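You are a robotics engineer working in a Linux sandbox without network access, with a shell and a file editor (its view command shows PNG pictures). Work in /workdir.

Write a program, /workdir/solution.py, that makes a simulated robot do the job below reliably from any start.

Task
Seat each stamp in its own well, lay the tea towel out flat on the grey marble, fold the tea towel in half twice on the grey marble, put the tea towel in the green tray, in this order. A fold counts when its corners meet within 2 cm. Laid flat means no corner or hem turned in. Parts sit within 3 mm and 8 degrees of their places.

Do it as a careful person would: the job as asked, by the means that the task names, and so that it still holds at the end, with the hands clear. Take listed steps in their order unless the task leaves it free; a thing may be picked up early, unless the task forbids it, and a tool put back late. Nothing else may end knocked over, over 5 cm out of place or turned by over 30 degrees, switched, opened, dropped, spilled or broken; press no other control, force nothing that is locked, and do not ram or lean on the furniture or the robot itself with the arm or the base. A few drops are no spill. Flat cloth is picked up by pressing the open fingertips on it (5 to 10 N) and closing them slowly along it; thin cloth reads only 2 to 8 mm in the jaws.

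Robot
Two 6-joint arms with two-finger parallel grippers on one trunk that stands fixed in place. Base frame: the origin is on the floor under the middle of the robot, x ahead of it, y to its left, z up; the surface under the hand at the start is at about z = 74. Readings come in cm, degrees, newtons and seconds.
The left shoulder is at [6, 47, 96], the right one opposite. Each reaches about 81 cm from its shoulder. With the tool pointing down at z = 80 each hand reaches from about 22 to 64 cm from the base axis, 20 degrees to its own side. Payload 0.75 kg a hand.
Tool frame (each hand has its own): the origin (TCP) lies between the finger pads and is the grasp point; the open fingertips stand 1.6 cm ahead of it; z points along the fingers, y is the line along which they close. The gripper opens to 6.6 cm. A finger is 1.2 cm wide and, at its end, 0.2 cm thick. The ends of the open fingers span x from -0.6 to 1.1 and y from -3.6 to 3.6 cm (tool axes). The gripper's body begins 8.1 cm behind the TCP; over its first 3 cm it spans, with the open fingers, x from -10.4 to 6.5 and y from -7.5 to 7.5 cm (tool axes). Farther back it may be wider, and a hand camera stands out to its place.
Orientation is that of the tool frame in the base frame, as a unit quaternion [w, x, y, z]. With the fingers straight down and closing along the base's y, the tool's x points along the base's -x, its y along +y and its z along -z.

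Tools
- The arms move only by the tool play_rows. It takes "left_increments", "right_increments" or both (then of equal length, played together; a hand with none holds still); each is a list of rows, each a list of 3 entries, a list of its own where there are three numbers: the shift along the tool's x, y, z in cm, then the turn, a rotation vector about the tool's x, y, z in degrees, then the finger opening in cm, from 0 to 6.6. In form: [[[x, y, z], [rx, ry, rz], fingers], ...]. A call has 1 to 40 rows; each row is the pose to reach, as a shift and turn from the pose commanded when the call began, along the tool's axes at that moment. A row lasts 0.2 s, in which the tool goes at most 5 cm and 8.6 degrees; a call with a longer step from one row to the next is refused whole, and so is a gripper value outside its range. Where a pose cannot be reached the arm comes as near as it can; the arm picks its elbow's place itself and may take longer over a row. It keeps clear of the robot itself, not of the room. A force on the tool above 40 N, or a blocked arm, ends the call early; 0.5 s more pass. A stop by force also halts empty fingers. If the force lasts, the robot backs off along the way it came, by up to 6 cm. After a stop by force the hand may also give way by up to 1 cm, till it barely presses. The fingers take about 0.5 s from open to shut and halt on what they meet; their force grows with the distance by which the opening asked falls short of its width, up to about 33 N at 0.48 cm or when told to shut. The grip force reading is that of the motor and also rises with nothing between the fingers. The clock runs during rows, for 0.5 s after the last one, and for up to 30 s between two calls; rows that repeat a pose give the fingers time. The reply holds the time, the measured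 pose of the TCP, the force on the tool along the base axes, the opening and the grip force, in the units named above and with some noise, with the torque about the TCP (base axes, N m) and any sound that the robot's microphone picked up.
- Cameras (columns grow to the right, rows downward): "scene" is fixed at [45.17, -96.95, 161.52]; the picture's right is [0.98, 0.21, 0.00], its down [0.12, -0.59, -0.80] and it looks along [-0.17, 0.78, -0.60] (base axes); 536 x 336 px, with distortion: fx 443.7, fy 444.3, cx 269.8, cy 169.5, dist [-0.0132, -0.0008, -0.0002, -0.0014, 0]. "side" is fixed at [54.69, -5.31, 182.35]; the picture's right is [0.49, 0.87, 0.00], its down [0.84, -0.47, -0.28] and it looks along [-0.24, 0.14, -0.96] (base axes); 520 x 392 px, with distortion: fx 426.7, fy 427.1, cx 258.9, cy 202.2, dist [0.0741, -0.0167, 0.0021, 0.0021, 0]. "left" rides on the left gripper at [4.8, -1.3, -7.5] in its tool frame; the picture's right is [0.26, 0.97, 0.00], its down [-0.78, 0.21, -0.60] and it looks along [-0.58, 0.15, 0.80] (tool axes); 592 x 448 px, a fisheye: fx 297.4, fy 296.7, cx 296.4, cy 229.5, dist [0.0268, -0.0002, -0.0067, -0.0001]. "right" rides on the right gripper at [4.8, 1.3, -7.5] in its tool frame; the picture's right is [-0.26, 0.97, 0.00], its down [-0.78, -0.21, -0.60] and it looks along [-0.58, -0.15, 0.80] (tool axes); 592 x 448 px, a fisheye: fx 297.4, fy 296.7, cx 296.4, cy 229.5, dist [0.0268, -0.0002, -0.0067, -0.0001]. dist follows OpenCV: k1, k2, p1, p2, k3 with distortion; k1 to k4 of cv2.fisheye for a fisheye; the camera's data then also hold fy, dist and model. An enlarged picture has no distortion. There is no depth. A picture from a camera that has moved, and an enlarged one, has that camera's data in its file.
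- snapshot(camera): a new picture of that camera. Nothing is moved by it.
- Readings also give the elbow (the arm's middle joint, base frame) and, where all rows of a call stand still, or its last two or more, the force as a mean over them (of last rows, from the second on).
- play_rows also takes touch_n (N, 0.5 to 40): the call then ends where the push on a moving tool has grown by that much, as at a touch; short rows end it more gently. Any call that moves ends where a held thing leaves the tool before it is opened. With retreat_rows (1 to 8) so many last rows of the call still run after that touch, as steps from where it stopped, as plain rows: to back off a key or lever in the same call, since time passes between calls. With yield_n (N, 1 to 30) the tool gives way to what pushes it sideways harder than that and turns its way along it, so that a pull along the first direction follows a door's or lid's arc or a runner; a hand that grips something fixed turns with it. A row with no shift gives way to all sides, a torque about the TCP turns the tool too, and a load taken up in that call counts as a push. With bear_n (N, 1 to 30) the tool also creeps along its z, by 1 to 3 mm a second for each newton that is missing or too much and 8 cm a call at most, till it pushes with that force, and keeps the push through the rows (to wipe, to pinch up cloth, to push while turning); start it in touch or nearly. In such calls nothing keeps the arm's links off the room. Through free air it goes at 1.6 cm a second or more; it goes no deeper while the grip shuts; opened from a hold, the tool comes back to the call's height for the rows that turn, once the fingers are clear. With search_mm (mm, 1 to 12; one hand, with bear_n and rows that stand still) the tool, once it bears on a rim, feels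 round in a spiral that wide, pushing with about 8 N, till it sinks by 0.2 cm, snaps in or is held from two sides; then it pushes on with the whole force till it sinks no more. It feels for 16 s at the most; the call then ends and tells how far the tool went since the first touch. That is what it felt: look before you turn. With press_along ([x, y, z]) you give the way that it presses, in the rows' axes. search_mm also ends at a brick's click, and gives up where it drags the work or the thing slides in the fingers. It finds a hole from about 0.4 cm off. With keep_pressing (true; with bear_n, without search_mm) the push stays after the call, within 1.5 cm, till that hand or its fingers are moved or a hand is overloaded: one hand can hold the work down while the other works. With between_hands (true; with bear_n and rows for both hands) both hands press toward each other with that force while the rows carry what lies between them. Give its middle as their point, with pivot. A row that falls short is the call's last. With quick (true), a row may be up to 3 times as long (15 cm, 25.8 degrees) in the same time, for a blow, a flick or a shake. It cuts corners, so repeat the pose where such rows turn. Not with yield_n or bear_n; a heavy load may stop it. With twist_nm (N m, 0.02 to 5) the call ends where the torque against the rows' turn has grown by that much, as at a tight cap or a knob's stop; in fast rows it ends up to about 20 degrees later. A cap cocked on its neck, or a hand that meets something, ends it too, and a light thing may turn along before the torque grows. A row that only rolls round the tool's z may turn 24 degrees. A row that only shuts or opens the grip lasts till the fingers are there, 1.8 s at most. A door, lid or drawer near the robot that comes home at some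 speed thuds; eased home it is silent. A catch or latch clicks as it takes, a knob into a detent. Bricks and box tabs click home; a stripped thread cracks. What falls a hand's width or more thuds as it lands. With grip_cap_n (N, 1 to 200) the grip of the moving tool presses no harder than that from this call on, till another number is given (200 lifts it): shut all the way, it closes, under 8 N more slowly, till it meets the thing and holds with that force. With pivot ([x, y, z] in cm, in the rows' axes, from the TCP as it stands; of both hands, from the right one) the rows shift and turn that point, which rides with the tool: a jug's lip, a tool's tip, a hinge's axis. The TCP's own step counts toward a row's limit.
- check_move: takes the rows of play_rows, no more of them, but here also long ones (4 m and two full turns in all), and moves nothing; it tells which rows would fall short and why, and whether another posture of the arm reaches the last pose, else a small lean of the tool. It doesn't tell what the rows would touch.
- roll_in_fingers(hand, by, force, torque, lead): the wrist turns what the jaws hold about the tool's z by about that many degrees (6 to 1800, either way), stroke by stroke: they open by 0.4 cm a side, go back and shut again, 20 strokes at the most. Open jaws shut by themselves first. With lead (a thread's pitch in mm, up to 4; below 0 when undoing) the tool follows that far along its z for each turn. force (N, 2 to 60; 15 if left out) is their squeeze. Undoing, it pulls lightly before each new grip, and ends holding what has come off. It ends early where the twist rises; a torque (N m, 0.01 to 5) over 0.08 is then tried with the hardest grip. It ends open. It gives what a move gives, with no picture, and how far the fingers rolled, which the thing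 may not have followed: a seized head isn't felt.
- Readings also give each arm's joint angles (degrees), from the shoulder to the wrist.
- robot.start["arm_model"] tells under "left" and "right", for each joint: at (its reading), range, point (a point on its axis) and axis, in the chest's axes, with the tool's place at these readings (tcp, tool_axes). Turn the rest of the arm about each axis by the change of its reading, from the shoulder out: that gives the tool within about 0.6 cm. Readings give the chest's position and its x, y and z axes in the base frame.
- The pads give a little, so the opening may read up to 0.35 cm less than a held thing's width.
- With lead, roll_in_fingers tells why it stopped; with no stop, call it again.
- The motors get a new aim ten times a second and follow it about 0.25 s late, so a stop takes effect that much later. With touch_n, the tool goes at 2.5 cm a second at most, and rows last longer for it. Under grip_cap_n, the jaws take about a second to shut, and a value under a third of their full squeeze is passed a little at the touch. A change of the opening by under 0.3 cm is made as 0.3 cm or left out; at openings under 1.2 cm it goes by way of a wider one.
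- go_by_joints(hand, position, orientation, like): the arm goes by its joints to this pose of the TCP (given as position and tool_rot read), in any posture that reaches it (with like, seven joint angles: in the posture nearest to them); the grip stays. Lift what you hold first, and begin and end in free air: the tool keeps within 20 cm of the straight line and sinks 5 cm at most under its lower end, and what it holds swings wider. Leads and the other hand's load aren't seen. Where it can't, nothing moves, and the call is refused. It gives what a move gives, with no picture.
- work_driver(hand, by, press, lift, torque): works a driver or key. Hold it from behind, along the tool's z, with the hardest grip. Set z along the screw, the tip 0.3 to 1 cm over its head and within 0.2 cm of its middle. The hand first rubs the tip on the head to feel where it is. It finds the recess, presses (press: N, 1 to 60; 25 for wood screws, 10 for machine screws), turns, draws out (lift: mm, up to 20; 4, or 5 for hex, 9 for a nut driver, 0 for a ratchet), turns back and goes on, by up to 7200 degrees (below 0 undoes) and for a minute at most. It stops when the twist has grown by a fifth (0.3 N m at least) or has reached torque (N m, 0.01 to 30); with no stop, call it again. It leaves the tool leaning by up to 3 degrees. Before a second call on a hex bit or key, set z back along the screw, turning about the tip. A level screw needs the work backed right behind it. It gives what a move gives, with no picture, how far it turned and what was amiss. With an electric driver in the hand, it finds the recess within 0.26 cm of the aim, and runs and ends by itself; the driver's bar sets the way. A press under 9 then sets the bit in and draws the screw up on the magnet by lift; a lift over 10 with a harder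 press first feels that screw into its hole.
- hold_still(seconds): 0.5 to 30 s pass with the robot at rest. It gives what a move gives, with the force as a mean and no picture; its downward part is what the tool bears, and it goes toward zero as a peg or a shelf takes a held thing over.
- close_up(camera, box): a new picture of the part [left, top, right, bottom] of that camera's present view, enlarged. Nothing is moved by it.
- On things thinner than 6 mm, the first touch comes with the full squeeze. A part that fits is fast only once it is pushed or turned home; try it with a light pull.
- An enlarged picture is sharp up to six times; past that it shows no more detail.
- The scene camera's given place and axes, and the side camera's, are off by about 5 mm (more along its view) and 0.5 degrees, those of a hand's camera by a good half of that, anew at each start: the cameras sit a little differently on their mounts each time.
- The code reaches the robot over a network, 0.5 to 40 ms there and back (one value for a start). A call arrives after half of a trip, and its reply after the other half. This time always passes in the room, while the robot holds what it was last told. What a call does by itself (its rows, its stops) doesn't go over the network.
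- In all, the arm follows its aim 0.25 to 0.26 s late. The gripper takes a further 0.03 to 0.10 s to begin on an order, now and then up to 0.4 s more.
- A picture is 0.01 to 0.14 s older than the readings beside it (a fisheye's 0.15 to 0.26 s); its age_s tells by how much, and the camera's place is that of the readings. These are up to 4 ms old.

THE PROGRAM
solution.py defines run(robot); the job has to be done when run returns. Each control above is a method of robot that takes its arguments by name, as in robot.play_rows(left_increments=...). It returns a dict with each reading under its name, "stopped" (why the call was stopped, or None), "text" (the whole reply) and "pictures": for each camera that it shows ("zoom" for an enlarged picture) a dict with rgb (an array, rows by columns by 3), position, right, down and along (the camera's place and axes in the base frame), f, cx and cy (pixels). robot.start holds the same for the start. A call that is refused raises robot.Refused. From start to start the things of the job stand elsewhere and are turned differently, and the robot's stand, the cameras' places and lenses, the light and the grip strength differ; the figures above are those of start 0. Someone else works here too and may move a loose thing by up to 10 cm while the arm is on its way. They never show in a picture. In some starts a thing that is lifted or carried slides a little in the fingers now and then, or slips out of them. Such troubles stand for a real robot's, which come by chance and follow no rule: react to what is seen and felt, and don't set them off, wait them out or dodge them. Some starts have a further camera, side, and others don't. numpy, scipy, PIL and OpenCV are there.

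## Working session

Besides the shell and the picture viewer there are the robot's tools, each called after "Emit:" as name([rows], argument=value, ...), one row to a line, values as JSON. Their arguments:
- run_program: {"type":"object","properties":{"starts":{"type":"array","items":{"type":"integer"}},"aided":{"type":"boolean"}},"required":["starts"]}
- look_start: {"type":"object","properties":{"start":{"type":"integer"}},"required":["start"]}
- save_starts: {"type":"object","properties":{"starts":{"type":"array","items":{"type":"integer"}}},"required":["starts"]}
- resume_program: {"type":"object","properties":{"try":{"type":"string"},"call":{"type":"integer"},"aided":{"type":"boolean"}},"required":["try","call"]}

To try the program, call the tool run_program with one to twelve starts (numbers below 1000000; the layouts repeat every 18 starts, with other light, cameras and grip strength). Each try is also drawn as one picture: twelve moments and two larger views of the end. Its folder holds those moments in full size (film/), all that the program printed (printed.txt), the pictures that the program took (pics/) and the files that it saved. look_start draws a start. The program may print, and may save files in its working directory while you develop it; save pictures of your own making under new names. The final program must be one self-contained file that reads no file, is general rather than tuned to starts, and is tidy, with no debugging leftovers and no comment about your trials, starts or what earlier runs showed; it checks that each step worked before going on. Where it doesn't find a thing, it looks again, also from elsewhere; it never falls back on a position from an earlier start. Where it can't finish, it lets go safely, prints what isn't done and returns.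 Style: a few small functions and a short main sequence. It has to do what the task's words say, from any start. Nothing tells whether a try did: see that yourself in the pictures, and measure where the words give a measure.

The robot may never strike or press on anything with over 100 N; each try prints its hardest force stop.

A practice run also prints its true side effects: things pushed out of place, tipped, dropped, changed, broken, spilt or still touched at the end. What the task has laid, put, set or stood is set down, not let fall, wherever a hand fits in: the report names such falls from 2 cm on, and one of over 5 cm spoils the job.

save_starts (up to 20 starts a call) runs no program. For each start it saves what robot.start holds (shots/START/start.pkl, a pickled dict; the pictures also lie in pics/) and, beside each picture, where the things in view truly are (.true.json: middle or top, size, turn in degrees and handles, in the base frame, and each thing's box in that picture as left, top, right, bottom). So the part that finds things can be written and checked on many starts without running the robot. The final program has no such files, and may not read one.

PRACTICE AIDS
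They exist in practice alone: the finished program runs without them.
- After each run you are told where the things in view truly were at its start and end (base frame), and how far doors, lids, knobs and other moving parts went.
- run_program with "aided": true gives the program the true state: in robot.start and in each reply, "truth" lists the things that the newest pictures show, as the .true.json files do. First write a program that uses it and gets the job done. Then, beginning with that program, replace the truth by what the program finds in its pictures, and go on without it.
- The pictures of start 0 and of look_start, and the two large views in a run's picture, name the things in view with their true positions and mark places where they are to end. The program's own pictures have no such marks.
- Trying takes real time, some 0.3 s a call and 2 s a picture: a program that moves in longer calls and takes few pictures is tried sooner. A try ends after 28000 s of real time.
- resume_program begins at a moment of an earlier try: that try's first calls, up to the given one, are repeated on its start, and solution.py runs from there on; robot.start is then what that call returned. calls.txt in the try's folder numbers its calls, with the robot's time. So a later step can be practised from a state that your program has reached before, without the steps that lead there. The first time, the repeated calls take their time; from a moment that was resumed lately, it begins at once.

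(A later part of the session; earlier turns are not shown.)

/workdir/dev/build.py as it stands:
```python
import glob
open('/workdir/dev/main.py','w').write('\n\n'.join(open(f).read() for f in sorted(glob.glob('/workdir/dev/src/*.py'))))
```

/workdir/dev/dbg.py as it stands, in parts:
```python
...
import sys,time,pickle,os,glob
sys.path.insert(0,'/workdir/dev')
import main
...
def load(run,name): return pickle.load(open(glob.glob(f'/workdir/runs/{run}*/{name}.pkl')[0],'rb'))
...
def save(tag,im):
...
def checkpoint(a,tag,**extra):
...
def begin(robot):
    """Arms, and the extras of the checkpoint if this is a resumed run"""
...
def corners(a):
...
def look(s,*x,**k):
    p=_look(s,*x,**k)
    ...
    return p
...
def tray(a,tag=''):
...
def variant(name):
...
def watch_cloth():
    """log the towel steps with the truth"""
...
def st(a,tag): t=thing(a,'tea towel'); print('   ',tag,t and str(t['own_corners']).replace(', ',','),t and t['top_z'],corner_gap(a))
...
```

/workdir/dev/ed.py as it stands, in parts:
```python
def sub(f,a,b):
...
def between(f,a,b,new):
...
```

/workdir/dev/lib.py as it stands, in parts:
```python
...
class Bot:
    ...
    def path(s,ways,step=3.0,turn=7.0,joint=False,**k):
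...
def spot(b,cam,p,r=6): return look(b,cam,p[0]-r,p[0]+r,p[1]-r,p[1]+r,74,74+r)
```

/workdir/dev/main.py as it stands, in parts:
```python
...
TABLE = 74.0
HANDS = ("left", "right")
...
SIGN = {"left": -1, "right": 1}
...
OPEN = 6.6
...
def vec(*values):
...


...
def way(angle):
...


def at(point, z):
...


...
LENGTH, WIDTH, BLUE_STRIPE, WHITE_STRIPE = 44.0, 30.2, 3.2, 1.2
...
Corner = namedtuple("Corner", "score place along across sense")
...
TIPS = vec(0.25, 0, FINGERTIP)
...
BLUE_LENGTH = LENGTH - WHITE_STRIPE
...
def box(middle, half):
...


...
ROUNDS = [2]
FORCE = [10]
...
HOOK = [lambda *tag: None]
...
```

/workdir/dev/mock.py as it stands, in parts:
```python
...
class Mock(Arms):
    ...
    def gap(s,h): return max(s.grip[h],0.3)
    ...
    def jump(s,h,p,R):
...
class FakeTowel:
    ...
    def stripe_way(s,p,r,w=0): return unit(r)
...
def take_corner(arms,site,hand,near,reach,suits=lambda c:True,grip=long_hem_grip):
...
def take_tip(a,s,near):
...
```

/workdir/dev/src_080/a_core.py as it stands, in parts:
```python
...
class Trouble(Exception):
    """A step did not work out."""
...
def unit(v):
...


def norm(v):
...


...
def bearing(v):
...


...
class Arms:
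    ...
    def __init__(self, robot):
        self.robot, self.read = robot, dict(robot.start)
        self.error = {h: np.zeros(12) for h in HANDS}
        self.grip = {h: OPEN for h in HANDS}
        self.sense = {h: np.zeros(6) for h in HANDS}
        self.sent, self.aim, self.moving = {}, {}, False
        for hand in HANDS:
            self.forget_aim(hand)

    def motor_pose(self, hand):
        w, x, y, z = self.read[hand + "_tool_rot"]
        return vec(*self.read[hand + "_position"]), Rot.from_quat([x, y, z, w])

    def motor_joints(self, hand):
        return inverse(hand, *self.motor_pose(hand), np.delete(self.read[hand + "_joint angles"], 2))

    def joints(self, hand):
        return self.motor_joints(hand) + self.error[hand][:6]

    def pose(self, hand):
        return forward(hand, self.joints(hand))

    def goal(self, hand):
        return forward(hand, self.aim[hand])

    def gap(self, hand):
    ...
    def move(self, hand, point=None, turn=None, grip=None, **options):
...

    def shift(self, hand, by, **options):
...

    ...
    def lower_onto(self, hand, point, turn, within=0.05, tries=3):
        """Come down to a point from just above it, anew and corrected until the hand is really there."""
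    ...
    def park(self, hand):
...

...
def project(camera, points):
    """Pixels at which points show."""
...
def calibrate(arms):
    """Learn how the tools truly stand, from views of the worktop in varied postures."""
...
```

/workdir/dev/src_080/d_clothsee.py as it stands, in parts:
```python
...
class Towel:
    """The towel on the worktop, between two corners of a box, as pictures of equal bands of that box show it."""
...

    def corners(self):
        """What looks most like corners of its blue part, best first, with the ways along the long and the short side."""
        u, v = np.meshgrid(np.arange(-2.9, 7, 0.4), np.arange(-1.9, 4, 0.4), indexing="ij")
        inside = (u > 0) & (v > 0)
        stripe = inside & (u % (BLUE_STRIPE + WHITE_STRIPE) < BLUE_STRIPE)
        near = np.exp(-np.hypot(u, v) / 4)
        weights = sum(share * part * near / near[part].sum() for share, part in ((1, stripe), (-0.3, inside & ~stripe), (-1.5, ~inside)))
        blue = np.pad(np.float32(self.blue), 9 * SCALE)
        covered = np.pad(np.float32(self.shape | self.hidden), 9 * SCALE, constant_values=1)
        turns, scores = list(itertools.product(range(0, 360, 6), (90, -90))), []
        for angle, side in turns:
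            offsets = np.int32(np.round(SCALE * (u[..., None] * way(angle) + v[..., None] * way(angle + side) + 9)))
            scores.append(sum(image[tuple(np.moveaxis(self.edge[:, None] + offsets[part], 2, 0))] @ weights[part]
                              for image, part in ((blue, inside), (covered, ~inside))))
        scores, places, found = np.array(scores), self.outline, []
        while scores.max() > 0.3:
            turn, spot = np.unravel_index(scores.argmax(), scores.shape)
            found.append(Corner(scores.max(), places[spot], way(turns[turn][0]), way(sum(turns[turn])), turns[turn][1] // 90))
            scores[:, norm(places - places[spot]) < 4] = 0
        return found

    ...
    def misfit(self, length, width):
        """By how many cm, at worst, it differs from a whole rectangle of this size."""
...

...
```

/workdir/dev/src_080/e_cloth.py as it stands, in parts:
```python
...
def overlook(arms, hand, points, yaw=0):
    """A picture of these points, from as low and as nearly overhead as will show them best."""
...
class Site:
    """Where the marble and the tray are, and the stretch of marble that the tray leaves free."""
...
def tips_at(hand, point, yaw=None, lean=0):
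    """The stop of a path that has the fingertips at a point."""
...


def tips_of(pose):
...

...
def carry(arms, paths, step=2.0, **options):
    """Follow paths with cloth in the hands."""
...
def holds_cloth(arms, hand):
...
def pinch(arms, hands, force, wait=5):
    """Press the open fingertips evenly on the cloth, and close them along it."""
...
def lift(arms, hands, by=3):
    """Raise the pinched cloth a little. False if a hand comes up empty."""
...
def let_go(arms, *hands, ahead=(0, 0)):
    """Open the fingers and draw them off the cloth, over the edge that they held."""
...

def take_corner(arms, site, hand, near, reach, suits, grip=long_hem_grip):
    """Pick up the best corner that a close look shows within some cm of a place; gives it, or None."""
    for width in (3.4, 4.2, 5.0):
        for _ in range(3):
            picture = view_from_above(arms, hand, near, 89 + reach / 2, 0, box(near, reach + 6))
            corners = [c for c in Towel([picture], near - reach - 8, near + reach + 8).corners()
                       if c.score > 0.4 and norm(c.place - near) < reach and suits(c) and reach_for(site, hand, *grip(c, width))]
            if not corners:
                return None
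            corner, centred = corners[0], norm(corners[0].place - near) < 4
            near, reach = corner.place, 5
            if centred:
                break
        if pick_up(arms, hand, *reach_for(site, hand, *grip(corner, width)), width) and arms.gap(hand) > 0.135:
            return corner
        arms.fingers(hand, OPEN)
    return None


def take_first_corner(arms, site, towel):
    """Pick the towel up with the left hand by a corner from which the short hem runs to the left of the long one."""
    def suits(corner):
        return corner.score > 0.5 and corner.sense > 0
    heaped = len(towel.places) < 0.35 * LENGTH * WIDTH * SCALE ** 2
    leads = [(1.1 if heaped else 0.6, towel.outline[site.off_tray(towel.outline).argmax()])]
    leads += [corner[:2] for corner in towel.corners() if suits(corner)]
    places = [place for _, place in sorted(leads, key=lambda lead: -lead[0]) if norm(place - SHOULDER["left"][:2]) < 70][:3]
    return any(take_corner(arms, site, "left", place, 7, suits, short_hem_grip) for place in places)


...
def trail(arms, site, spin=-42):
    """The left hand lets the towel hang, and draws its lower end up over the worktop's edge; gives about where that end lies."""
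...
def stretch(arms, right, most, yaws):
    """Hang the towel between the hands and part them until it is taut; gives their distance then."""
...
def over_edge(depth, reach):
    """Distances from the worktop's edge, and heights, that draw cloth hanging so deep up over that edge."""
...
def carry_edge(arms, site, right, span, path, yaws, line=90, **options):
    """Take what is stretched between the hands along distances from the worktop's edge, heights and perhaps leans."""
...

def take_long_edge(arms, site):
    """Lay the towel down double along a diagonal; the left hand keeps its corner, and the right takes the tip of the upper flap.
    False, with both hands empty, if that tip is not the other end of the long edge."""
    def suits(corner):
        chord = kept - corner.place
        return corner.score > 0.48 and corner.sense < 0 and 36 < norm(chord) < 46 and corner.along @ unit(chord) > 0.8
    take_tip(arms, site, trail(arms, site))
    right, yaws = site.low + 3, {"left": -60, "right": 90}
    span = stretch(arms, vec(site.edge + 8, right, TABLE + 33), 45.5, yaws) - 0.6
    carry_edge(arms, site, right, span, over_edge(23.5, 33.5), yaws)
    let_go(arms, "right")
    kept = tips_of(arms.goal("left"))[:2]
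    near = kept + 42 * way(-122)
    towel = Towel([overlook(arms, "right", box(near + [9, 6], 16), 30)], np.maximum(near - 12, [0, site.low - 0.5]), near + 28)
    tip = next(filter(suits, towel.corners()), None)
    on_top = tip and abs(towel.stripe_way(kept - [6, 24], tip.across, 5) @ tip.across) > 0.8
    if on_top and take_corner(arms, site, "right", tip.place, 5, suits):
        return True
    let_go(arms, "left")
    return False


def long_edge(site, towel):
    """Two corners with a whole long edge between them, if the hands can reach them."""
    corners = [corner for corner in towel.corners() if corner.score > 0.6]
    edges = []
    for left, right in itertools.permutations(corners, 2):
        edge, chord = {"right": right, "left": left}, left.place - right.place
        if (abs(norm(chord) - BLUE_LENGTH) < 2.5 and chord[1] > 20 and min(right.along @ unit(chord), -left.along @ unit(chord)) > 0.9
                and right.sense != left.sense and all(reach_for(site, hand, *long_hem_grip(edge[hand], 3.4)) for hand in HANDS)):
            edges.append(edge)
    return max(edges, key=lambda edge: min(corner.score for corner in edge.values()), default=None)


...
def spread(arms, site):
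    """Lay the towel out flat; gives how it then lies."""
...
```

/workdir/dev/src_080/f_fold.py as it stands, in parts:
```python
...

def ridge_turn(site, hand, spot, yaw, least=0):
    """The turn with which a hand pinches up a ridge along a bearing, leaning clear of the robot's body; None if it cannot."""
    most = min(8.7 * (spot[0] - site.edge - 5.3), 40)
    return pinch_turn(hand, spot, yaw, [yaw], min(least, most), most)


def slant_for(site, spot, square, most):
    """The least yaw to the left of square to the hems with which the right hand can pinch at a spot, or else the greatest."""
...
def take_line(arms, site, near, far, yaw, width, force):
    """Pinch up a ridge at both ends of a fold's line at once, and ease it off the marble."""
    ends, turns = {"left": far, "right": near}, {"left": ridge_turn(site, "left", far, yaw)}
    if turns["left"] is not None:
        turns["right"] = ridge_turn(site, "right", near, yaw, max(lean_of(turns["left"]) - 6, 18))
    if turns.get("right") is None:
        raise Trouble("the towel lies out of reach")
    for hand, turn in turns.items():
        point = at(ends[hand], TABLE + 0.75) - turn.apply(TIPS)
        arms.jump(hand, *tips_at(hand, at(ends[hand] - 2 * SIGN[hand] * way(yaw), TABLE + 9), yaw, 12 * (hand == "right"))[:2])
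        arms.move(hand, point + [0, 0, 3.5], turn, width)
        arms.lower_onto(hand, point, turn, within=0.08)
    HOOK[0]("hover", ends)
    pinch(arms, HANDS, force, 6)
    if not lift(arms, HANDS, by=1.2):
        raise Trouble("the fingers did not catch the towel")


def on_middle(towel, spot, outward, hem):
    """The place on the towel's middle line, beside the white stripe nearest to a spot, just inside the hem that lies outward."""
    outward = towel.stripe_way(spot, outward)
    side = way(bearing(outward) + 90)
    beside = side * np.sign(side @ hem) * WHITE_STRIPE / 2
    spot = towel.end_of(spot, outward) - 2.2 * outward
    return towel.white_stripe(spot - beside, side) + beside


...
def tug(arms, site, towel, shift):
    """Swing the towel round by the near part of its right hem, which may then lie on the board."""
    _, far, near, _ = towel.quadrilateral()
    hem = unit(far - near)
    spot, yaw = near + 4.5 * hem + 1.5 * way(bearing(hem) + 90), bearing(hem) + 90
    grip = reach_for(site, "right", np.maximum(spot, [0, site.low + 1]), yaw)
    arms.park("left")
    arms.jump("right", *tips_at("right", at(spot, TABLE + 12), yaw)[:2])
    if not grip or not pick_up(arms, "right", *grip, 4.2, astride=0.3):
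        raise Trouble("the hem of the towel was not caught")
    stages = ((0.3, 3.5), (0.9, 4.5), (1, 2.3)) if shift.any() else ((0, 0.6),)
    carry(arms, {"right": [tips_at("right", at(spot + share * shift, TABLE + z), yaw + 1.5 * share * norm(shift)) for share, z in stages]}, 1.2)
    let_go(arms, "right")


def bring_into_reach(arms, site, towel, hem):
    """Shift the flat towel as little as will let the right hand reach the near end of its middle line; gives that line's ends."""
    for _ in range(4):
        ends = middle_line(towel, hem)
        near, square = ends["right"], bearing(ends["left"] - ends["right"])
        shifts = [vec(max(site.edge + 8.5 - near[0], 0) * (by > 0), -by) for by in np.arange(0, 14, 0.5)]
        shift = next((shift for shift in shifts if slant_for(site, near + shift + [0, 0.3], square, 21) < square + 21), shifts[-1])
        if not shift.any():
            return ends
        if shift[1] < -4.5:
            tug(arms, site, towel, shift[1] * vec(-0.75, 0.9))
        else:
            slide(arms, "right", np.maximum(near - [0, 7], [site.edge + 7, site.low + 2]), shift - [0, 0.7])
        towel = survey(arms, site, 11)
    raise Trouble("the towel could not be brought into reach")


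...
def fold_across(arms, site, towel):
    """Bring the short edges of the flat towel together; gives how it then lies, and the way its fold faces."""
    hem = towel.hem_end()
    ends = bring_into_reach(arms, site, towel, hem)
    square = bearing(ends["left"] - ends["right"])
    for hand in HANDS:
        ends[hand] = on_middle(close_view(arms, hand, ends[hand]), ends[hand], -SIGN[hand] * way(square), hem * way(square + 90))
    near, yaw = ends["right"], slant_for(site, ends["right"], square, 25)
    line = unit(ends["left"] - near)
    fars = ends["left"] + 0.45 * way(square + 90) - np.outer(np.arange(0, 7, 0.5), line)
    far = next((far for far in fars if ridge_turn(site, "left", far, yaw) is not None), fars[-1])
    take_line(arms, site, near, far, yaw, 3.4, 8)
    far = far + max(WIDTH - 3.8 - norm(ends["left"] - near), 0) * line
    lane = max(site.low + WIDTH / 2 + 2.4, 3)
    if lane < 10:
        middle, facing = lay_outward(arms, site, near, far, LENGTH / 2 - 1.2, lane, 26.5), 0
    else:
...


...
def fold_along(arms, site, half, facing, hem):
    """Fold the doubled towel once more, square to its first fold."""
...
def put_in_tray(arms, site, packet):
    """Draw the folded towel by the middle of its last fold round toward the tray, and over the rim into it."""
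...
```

```bash
cd /workdir; cat dev/ed.py; cat > /tmp/e.py <<'E'
import sys; sys.path.insert(0,'/workdir/dev')
from ed import *
sub(D,'''    def corners(self):
        """What looks most like corners of its blue part, best first, with the ways along the long and the short side."""''','''    def corners(self, senses=(1, -1)):
        """What looks most like corners of its blue part, best first, with the ways along the long and the short side.
        The sense is 1 where the short side runs to the left of the long one."""''')
sub(D,"turns, scores = list(itertools.product(range(0, 360, 6), (90, -90))), []\n        for angle, side in turns:","turns, scores = list(itertools.product(range(0, 360, 6), senses)), []\n        for angle, sense in turns:")
sub(D,"way(angle + side) + 9)))","way(angle + 90 * sense) + 9)))")
sub(D,"            found.append(Corner(scores.max(), places[spot], way(turns[turn][0]), way(sum(turns[turn])), turns[turn][1] // 90))","            angle, sense = turns[turn]\n            found.append(Corner(scores.max(), places[spot], way(angle), way(angle + 90 * sense), sense))")
sub(E,"def take_corner(arms, site, hand, near, reach, suits, grip=long_hem_grip):","def take_corner(arms, site, hand, near, reach, suits, grip=long_hem_grip, senses=(1, -1)):")
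sub(E,"near + reach + 8).corners()\n","near + reach + 8).corners(senses)\n")
sub(E,'''        return corner.score > 0.5 and corner.sense > 0
    heaped''','''        return corner.score > 0.47 and corner.sense > 0
    heaped''')
sub(E,"suits, short_hem_grip) for place in places)","suits, short_hem_grip, [1] if heaped else [1, -1]) for place in places)")
between(E,"def take_long_edge(","def long_edge(",'''def lay_diagonal(arms, site):
    """Lay the towel down double along the diagonal from the corner that the left hand keeps; gives where that is."""
    take_tip(arms, site, trail(arms, site))
    right, yaws = site.low + 3, {"left": -60, "right": 90}
    span = stretch(arms, vec(site.edge + 8, right, TABLE + 33), 45.5, yaws) - 0.6
    carry_edge(arms, site, right, span, over_edge(23.5, 33.5), yaws)
    let_go(arms, "right")
    return tips_of(arms.goal("left"))[:2]


def take_long_edge(arms, site):
    """The right hand takes the other end of the long edge whose corner the left hand holds.
    False, with both hands empty, if that end does not come to lie on top."""
    def suits(corner):
        chord = kept - corner.place
        return corner.score > 0.48 and corner.sense < 0 and 36 < norm(chord) < 46 and corner.along @ unit(chord) > 0.8
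    for again in (False, True):
        if again:
            arms.park("right")
            carry(arms, {"left": [tips_at("left", at(site.marble + [8, 8], TABLE + 18), -60)]})
        kept = lay_diagonal(arms, site)
        near = kept + 42 * way(-122)
        towel = Towel([overlook(arms, "right", box(near + [9, 6], 16), 30)], np.maximum(near - 12, [0, site.low - 0.5]), near + 28)
        tip = next(filter(suits, towel.corners()), None)
        if tip and abs(towel.stripe_way(kept - [6, 24], tip.across, 5) @ tip.across) < 0.8:
            break
        if tip and take_corner(arms, site, "right", tip.place, 5, suits):
            return True
    let_go(arms, "left")
    return False


''')
sub(F,'''def ridge_turn(site, hand, spot, yaw, least=0):''','''def ridge_turn(site, hand, spot, yaw, least=0):''')
sub(F,"most = min(8.7 * (spot[0] - site.edge - 5.3), 40)","most = min(8.7 * (spot[0] - site.edge - 5.3), 40 if hand == \"right\" else 26)")
between(F,"    for hand, turn in turns.items():","def on_middle(",'''    for hand in HANDS:
        arms.jump(hand, *tips_at(hand, at(ends[hand] - 2 * SIGN[hand] * way(yaw), TABLE + 9), yaw, 12 * (hand == "right"))[:2])
    empty = HANDS[::-1]
    for opening in (width, min(width + 0.8, OPEN), min(width + 1.6, OPEN)):
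        for hand in empty:
            point = at(ends[hand], TABLE + 0.75) - turns[hand].apply(TIPS)
            arms.move(hand, point + [0, 0, 3.5], turns[hand], opening)
            arms.lower_onto(hand, point, turns[hand], within=0.08)
        HOOK[0]("hover", ends)
        pinch(arms, empty, force, 6)
        HOOK[0]("ridge")
        lift(arms, empty, by=1.2)
        empty = [hand for hand in empty if not holds_cloth(arms, hand)]
        if not empty:
            return
    raise Trouble("the fingers did not catch the towel")


''')
sub(F,"    stages = ((0.3, 3.5), (0.9, 4.5), (1, 2.3)) if shift.any() else ((0, 0.6),)\n","    stages = (0.3, 3.5), (0.9, 4.5), (1, 2.3)\n")
sub(F,'''    near, yaw = ends["right"], slant_for(site, ends["right"], square, 25)
    line = unit(ends["left"] - near)
    fars = ends["left"] + 0.45 * way(square + 90) - np.outer(np.arange(0, 7, 0.5), line)''','''    near, line = ends["right"] + 0.3 * way(square + 90), unit(ends["left"] - ends["right"])
    yaw = slant_for(site, near, square, 25)
    fars = ends["left"] + 0.65 * way(square + 90) - np.outer(np.arange(0, 8, 0.5), line)''')
sub(F,"near + shift + [0, 0.3], square, 21)","near + shift + [0, 0.6], square, 21)")
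E
python3 /tmp/e.py; python3 dev/build.py; python3 - <<'E'
import sys; sys.path.insert(0,'dev')
from dbg import *
for r,n in (('110',2),('112',2),('114',3),('117',3),('119',3)):
  for n in (2,3):
    d=pickle.load(open(f'runs/080_start{r}/dbg/00{n}.pkl','rb')); 
    if len(d['pic'])>1: continue
    T=Towel(d['pic'],d['low'],d['high'],d['height'])
    print(r,n,d['towel']['own_corners'][0],[(round(c.score,2),c.place.round(1).tolist(),round(bearing(c.along))) for c in T.corners([1])])
E
cat dev/mock.py | head -60
```

```text
def sub(f,a,b):
    s=open(f).read(); assert s.count(a)==1,(f,a,s.count(a)); open(f,'w').write(s.replace(a,b))
def between(f,a,b,new):
    s=open(f).read(); i=s.index(a); j=s.index(b,i) if b else len(s); open(f,'w').write(s[:i]+new+s[j:])
A,B,C,D,E,F,G=['dev/src/'+n+'.py' for n in('a_core','b_stampsee','c_stamps','d_clothsee','e_cloth','f_fold','g_run')]
110 2 [39.0, 15.1, 74.1] [(np.float64(0.57), [40.3, 16.2], 24), (np.float64(0.38), [45.2, 19.2], 120)]
110 3 [39.0, 15.1, 74.1] [(np.float64(0.78), [33.3, 41.5], -126), (np.float64(0.32), [29.5, 36.0], -60)]
112 3 [41.0, 0.6, 74.1] [(np.float64(0.76), [42.2, 1.5], 30), (np.float64(0.34), [46.7, 4.3], 102), (np.float64(0.33), [38.3, 4.7], 48)]
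114 3 [41.1, 5.9, 74.1] [(np.float64(0.6), [42.3, 6.7], 18), (np.float64(0.36), [47.0, 8.0], 84), (np.float64(0.32), [48.5, 15.8], 138)]
117 3 [38.7, 8.0, 74.1] [(np.float64(0.64), [40.0, 8.5], 30), (np.float64(0.44), [45.0, 12.0], 96), (np.float64(0.36), [35.3, 13.0], 0)]
119 3 [37.5, 4.4, 74.1] [(np.float64(0.79), [38.5, 5.3], 30)]
"""kinematic dry run of the cloth motions"""
import sys; sys.path.insert(0,'/workdir/dev')
import main,pickle
from main import *
np.set_printoptions(precision=1,suppress=True,linewidth=200)
def keepout(h,p):
    z=p[2]
    need=np.interp(z,[76,80,83,86],[25.3,24.2,22.6,12])
    if h=='left' and p[1]>=36: need=max(need,np.interp(z,[80,86,89,95],[27,22,20,12]))
    return need-p[0]
class Mock(Arms):
    def __init__(s):
        s.grip={h:OPEN for h in HANDS}; s.aim={}; s.sent={}; s.error={h:np.zeros(12) for h in HANDS}; s.sense={h:np.zeros(6) for h in HANDS}; s.read={}; s.moving=False; s.rows=0
        for h in HANDS: p=vec(26,-58*SIGN[h],104); s.aim[h]=s.sent[h]=inverse(h,p,upright(h,p))
    def joints(s,h): return s.aim[h]
    def motor_pose(s,h): return forward(h,s.sent[h])
    def gap(s,h): return max(s.grip[h],0.3)
    def command(s,h,q,b): return q
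    def forget_aim(s,h): pass
    def recover_aim(s,h): pass
    def wait(s,*a): pass
    def check(s,rows):
        who=[f.f_code.co_name for f in (sys._getframe(k) for k in range(2,6) if k<len(__import__('inspect').stack())) if f.f_code.co_name not in('follow','carry','move','shift','<module>','<genexpr>')][:2]
        for h,R in rows.items():
            Q=np.vstack([s.sent[h],np.array(R)[:,:6]]); rm=np.minimum(Q-LIMITS[:,0],LIMITS[:,1]-Q); P=[forward(h,q) for q in Q]
            k,j=np.unravel_index(rm.argmin(),rm.shape)
            if rm.min()<2: print('   LIMIT',who,h,'joint',j+1,round(rm.min(),1),P[k][0])
            ko=[keepout(h,p) for p,_ in P]
            if max(ko)>0: print('   KEEPOUT',who,h,round(max(ko),1),P[np.argmax(ko)][0])
            if len(R)>1 and np.abs(np.diff(Q,axis=0)).max()>40: k=np.abs(np.diff(Q,axis=0)).max(1).argmax(); print('   FLIP',who,h,Q[k],Q[k+1],P[k][0])
            o=OTHER[h]; PO=[forward(o,q) for q in np.array(rows[o])[:,:6]] if o in rows else [forward(o,s.sent[o])]*len(R)
            d=min(norm((p-R_.apply([0,0,10]))-(po-Ro.apply([0,0,10]))) for (p,R_),(po,Ro) in zip(P[1:],PO))
            if d<19 and h=='left': print('   NEAR',who,round(d,1))
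            lean=max(np.degrees(np.arccos(min(1,-R_.apply([0,0,1])[2]))) for _,R_ in P)
            if lean>78: print('   lean',who,h,round(lean))
    def send(s,rows,**k):
        s.check(rows); s.rows+=max(map(len,rows.values()))
        for h in rows: s.sent[h],s.grip[h]=rows[h][-1][:6],rows[h][-1][6]
        return True
    def jump(s,h,p,R):
        q=inverse(h,p,R); s.sent[h]=q; s.check({h:[np.r_[q,0]]}); s.aim[h]=q; return True
    def look(s,*a): return None
def site_for(yc,turn=0):
    s=Site.__new__(Site); s.marble=vec(41,yc); s.tray=vec(40,yc+32.5); s.tray_turn=turn; s.edge=20; s.low=yc-25; s.middle=yc-1.7; return s
class FakeTowel:
    def __init__(s,mid,size,ang=0,cs=()): s.mid,s.size,s.ang,s.cs=mid,vec(*size),ang,cs; s.places=s.outline=box(mid,s.size/2)[:,:2]
    def corners(s): return list(s.cs)
    def inner(s): return s.places
    def frame(s,f=90): return s.mid,s.size,way(f),way(f-90)
    def white_hem(s,c): return 1
    def hem_end(s): return 1
    def white_stripe(s,p,a): return p
    def stripe_way(s,p,r,w=0): return unit(r)
    def end_of(s,p,o): return p+o*(np.max((s.places-p)@o))
    def quadrilateral(s,f=90):
        a,c=way(f)*s.size.max()/2,way(f-90)*s.size.min()/2; return np.array([s.mid+a+c,s.mid-a+c,s.mid-a-c,s.mid+a-c])
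def C(p,ang,sense): return Corner(0.9,vec(*p),way(ang),way(ang+90*sense),sense)
NEXT=[]
def take_corner(arms,site,hand,near,reach,suits=lambda c:True,grip=long_hem_grip):
    c=NEXT.pop(0)
```

```bash
cd /workdir; sed -i 's/def take_corner(arms,site,hand,near,reach,suits=lambda c:True,grip=long_hem_grip):/def take_corner(arms,site,hand,near,reach,suits=lambda c:True,grip=long_hem_grip,senses=0):/' dev/mock.py; sed -n 60,100p dev/mock.py; python3 dev/mock.py 2>&1 | tail -40
cat >> dev/dbg.py <<'E'

def watch_fold2(a):
    """pictures of the ridge and the corners at every stage"""
    old=main.HOOK[0]
    def ridge(tag):
        for h in ('right','left'):
            t=tips_of(a.pose(h)); save(tag+h,a.look(h,np.array([t+[x,y,z] for x in(-3,3) for y in(-4,4) for z in(-1,3)]))['rgb'])
    def scene(tag):
        cam=a.robot.start['pictures']['scene']; u,v=project(cam,tips_of(a.pose('right'))-[0,0,5])
        save(tag,a.robot.close_up(camera='scene',box=[float(x) for x in (max(u-45,0),max(v-40,0),u+45,v+40)])['pictures']['zoom']['rgb'])
    def hook(tag,ends=None):
        old(tag,ends)
        if tag=='ridge': ridge('ridge')
    main.HOOK[0]=hook
    cl=main.carry_line; n=[0]
    def carry_line(arms,span,stages,*x,**k):
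        for part in ([[s] for s in stages] if n[0]==0 else [stages]):
            cl(arms,span,part,*x,**k); st(arms,f'stage{n[0]} gaps {[arms.gap(h) for h in HANDS]} tips {[tips_of(arms.pose(h)).round(1).tolist() for h in HANDS]}'.replace('[[','[ ['))
        if n[0]==1: scene('hang'); ridge('hang')
        n[0]+=1
    main.carry_line=carry_line
E
cat > solution.py <<'E'
import sys; sys.path.insert(0,'/workdir/dev')
from dbg import *
def run(robot):
    a,cp=begin(robot); watch_cloth(); v=variant('r082'); main.ROUNDS[0]=2; main.FORCE[0]=(10,16)[v%2]; print('FORCE',main.FORCE)
    try:
        main.calibrate(a); site=main.Site(a)
        sv=main.survey
        def survey(*x):
            t=sv(*x)
            if a.read['time']>240 and t.misfit(BLUE_LENGTH,WIDTH)>9 and len(x)<3: raise SystemExit
            return t
        main.survey=survey
        t=main.spread(a,site); checkpoint(a,'flat',site=site,towel=t)
        half,facing,hem=main.fold_across(a,site,t); checkpoint(a,'half',site=site,half=half,facing=facing,hem=hem)
        watch_fold2(a)
        pk=main.fold_along(a,site,half,facing,hem); checkpoint(a,'packet',site=site,packet=pk)
        main.put_in_tray(a,site,pk); st(a,'end'); tray(a)
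    except Trouble as e: print('TROUBLE',e)
    except SystemExit: print('GAVE UP')
E
```

```text
    c=NEXT.pop(0)
    if c is None: view_from_above(arms,hand,near,89+reach/2); return None
    view_from_above(arms,hand,near,89+reach/2); g=reach_for(site,hand,*grip(c,3.4))
    if not g or not suits(c): print('   NOGRIP',hand,c.place,bool(g),near); NEXT.insert(0,c); return None
    pick_up(arms,hand,*g,3.4); return c
main.take_corner=take_corner
main.overlook=lambda a,h,pts,yaw=0:a.jump(h,at(pts.mean(0)-[12,0,0],105),upright(h,at(pts.mean(0)-[12,0,0],105),15*SIGN[h]+yaw))
def take_tip(a,s,near):
    view_from_above(a,'right',near,95); p=vec(32,near[1]+1); pick_up(a,'right',*reach_for(s,'right',p,heading('right',p)),3.4,0.3)
main.take_tip=take_tip
def take_fold(a,s,t,h,n):
    p=vec(38,s.marble[1]+18) if h=='left' else vec(38,7); g=reach_for(s,h,p,heading(h,p))
    a.jump(h,*tips_at(h,at(p,88))[:2]); return pick_up(a,h,*g,5.5,1.4)
main.take_fold=take_fold
if __name__=='__main__':
  for yc in (15,25,5):
    print('yc',yc); a=Mock(); s=site_for(yc); low=s.low; lane=np.clip(low+3,-8,-2)
    A=C((40.5,yc-9-3*(yc==5)),35,1); B=C((31,low+13),58,-1)
    main.Towel=lambda *k:FakeTowel(vec(40,yc),(20,36),cs=[B])
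    NEXT[:]=[A,B]; a=Mock()
    try: open_further(a,s,FakeTowel(vec(40,yc+1),(4,30),cs=[A])); print('  left over',len(NEXT))
    except Trouble as e: print('TROUBLE',e)
    for near in (1,0):
        x=27 if near else 56; E=[C((x,low+44),-90,1 if near else -1),C((x,low+1.5),90,-1 if near else 1)]
        print('  edge',near); NEXT[:]=E[::-1]; a=Mock()
        try: open_further(a,s,FakeTowel(vec(40,yc+1),(4,30),cs=E))
        except (Trouble,Exception) as e: print('TROUBLE',repr(e))
    print('  shake'); a=Mock(); shake_out(a,s,None)
    if yc==15: main.slide=globals().setdefault('SL',main.slide); print('  tray'); a=Mock(); main.survey=lambda *k:None; main.find_tray=lambda a,n:(n,0); pull_off_tray(a,s,FakeTowel(vec(42,23),(1,20)))
    print('  folds'); a=Mock(); a.park('right')
    main.close_view=lambda a,h,p:(view_from_above(a,h,p,88),FakeTowel(p,(4.4,4.4)))[1]
    main.on_middle=lambda t,p,o,h:p
    ENDS={'right':vec(29.3,s.middle-0.9),'left':vec(55.3,s.middle)}
    main.middle_line=lambda t,h:dict(ENDS)
    SL=globals().setdefault('SL',main.slide); TG=globals().setdefault('TG',main.tug)
    def sl(a,hand,end,shift): SL(a,hand,end,shift); ENDS[hand]=ENDS[hand]+shift; print('   slide',hand,shift)
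    def tg(a,site,c,shift): TG(a,site,c,shift); ENDS['right']=vec(30,13); ENDS['left']=vec(53.3,20); print('   tug',shift)
    main.slide=sl; main.tug=tg; TL=globals().setdefault('TL',main.take_line); main.take_line=lambda a,s,e,f,y,*k:(print('   line',e,f,round(y)),TL(a,s,e,f,y,*k),print('   leans',[round(lean_of(a.goal(h)[1])) for h in HANDS])); FT=FakeTowel(vec(41.8,s.middle),(31,42.8)); main.survey=lambda *k:FT
    main.see_folded=lambda a,s,near,size:(a.park('right'),FakeTowel(near,size))[1]
    main.find_tray=lambda a,n:(n,0); main.Towel=lambda *k:None
    try:
   leans [4, 34]
   half [37.1  7.5] 0
   line [26.6  7.8] [45.   7.8] 0
   leans [0, 11]
   NEAR ['send', 'carry_line'] 18.5
   NEAR ['send', 'carry_line'] 18.2
  ok [32.2 12. ]
yc 25
   KEEPOUT ['send', 'let_go'] left 0.5 [26.5 41.4 78.4]
   KEEPOUT ['send', 'let_go'] left 0.5 [26.5 41.4 78.4]
  left over 0
  edge 1
   KEEPOUT ['send', 'let_go'] left 0.8 [26.2 41.2 78.4]
   KEEPOUT ['send', 'let_go'] left 0.8 [26.2 41.2 78.4]
  edge 0
   NOGRIP right [56. 44.] False [31. 13.]
   NOGRIP right [56. 44.] False [31. 13.]
  shake
  folds
   tug [ 7.1 -8.6]
   line [29.9 13.3] [53.1 20.6] 26
   leans [0, 28]
   half [40.2 12.5] -90
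   line [39.9  4.6] [39.9 23. ] 90
   leans [0, 18]
  ok [32.2 13. ]
yc 5
  left over 0
  edge 1
  edge 0
  shake
  folds
   line [29.3  2.7] [52.3  3.8] 11
   leans [26, 20]
   half [37.1  3. ] 0
   line [26.6  3.3] [45.   3.3] 0
   leans [2, 11]
   NEAR ['send', 'carry_line'] 17.4
   NEAR ['send', 'carry_line'] 17.1
  ok [32.2  2. ]
```

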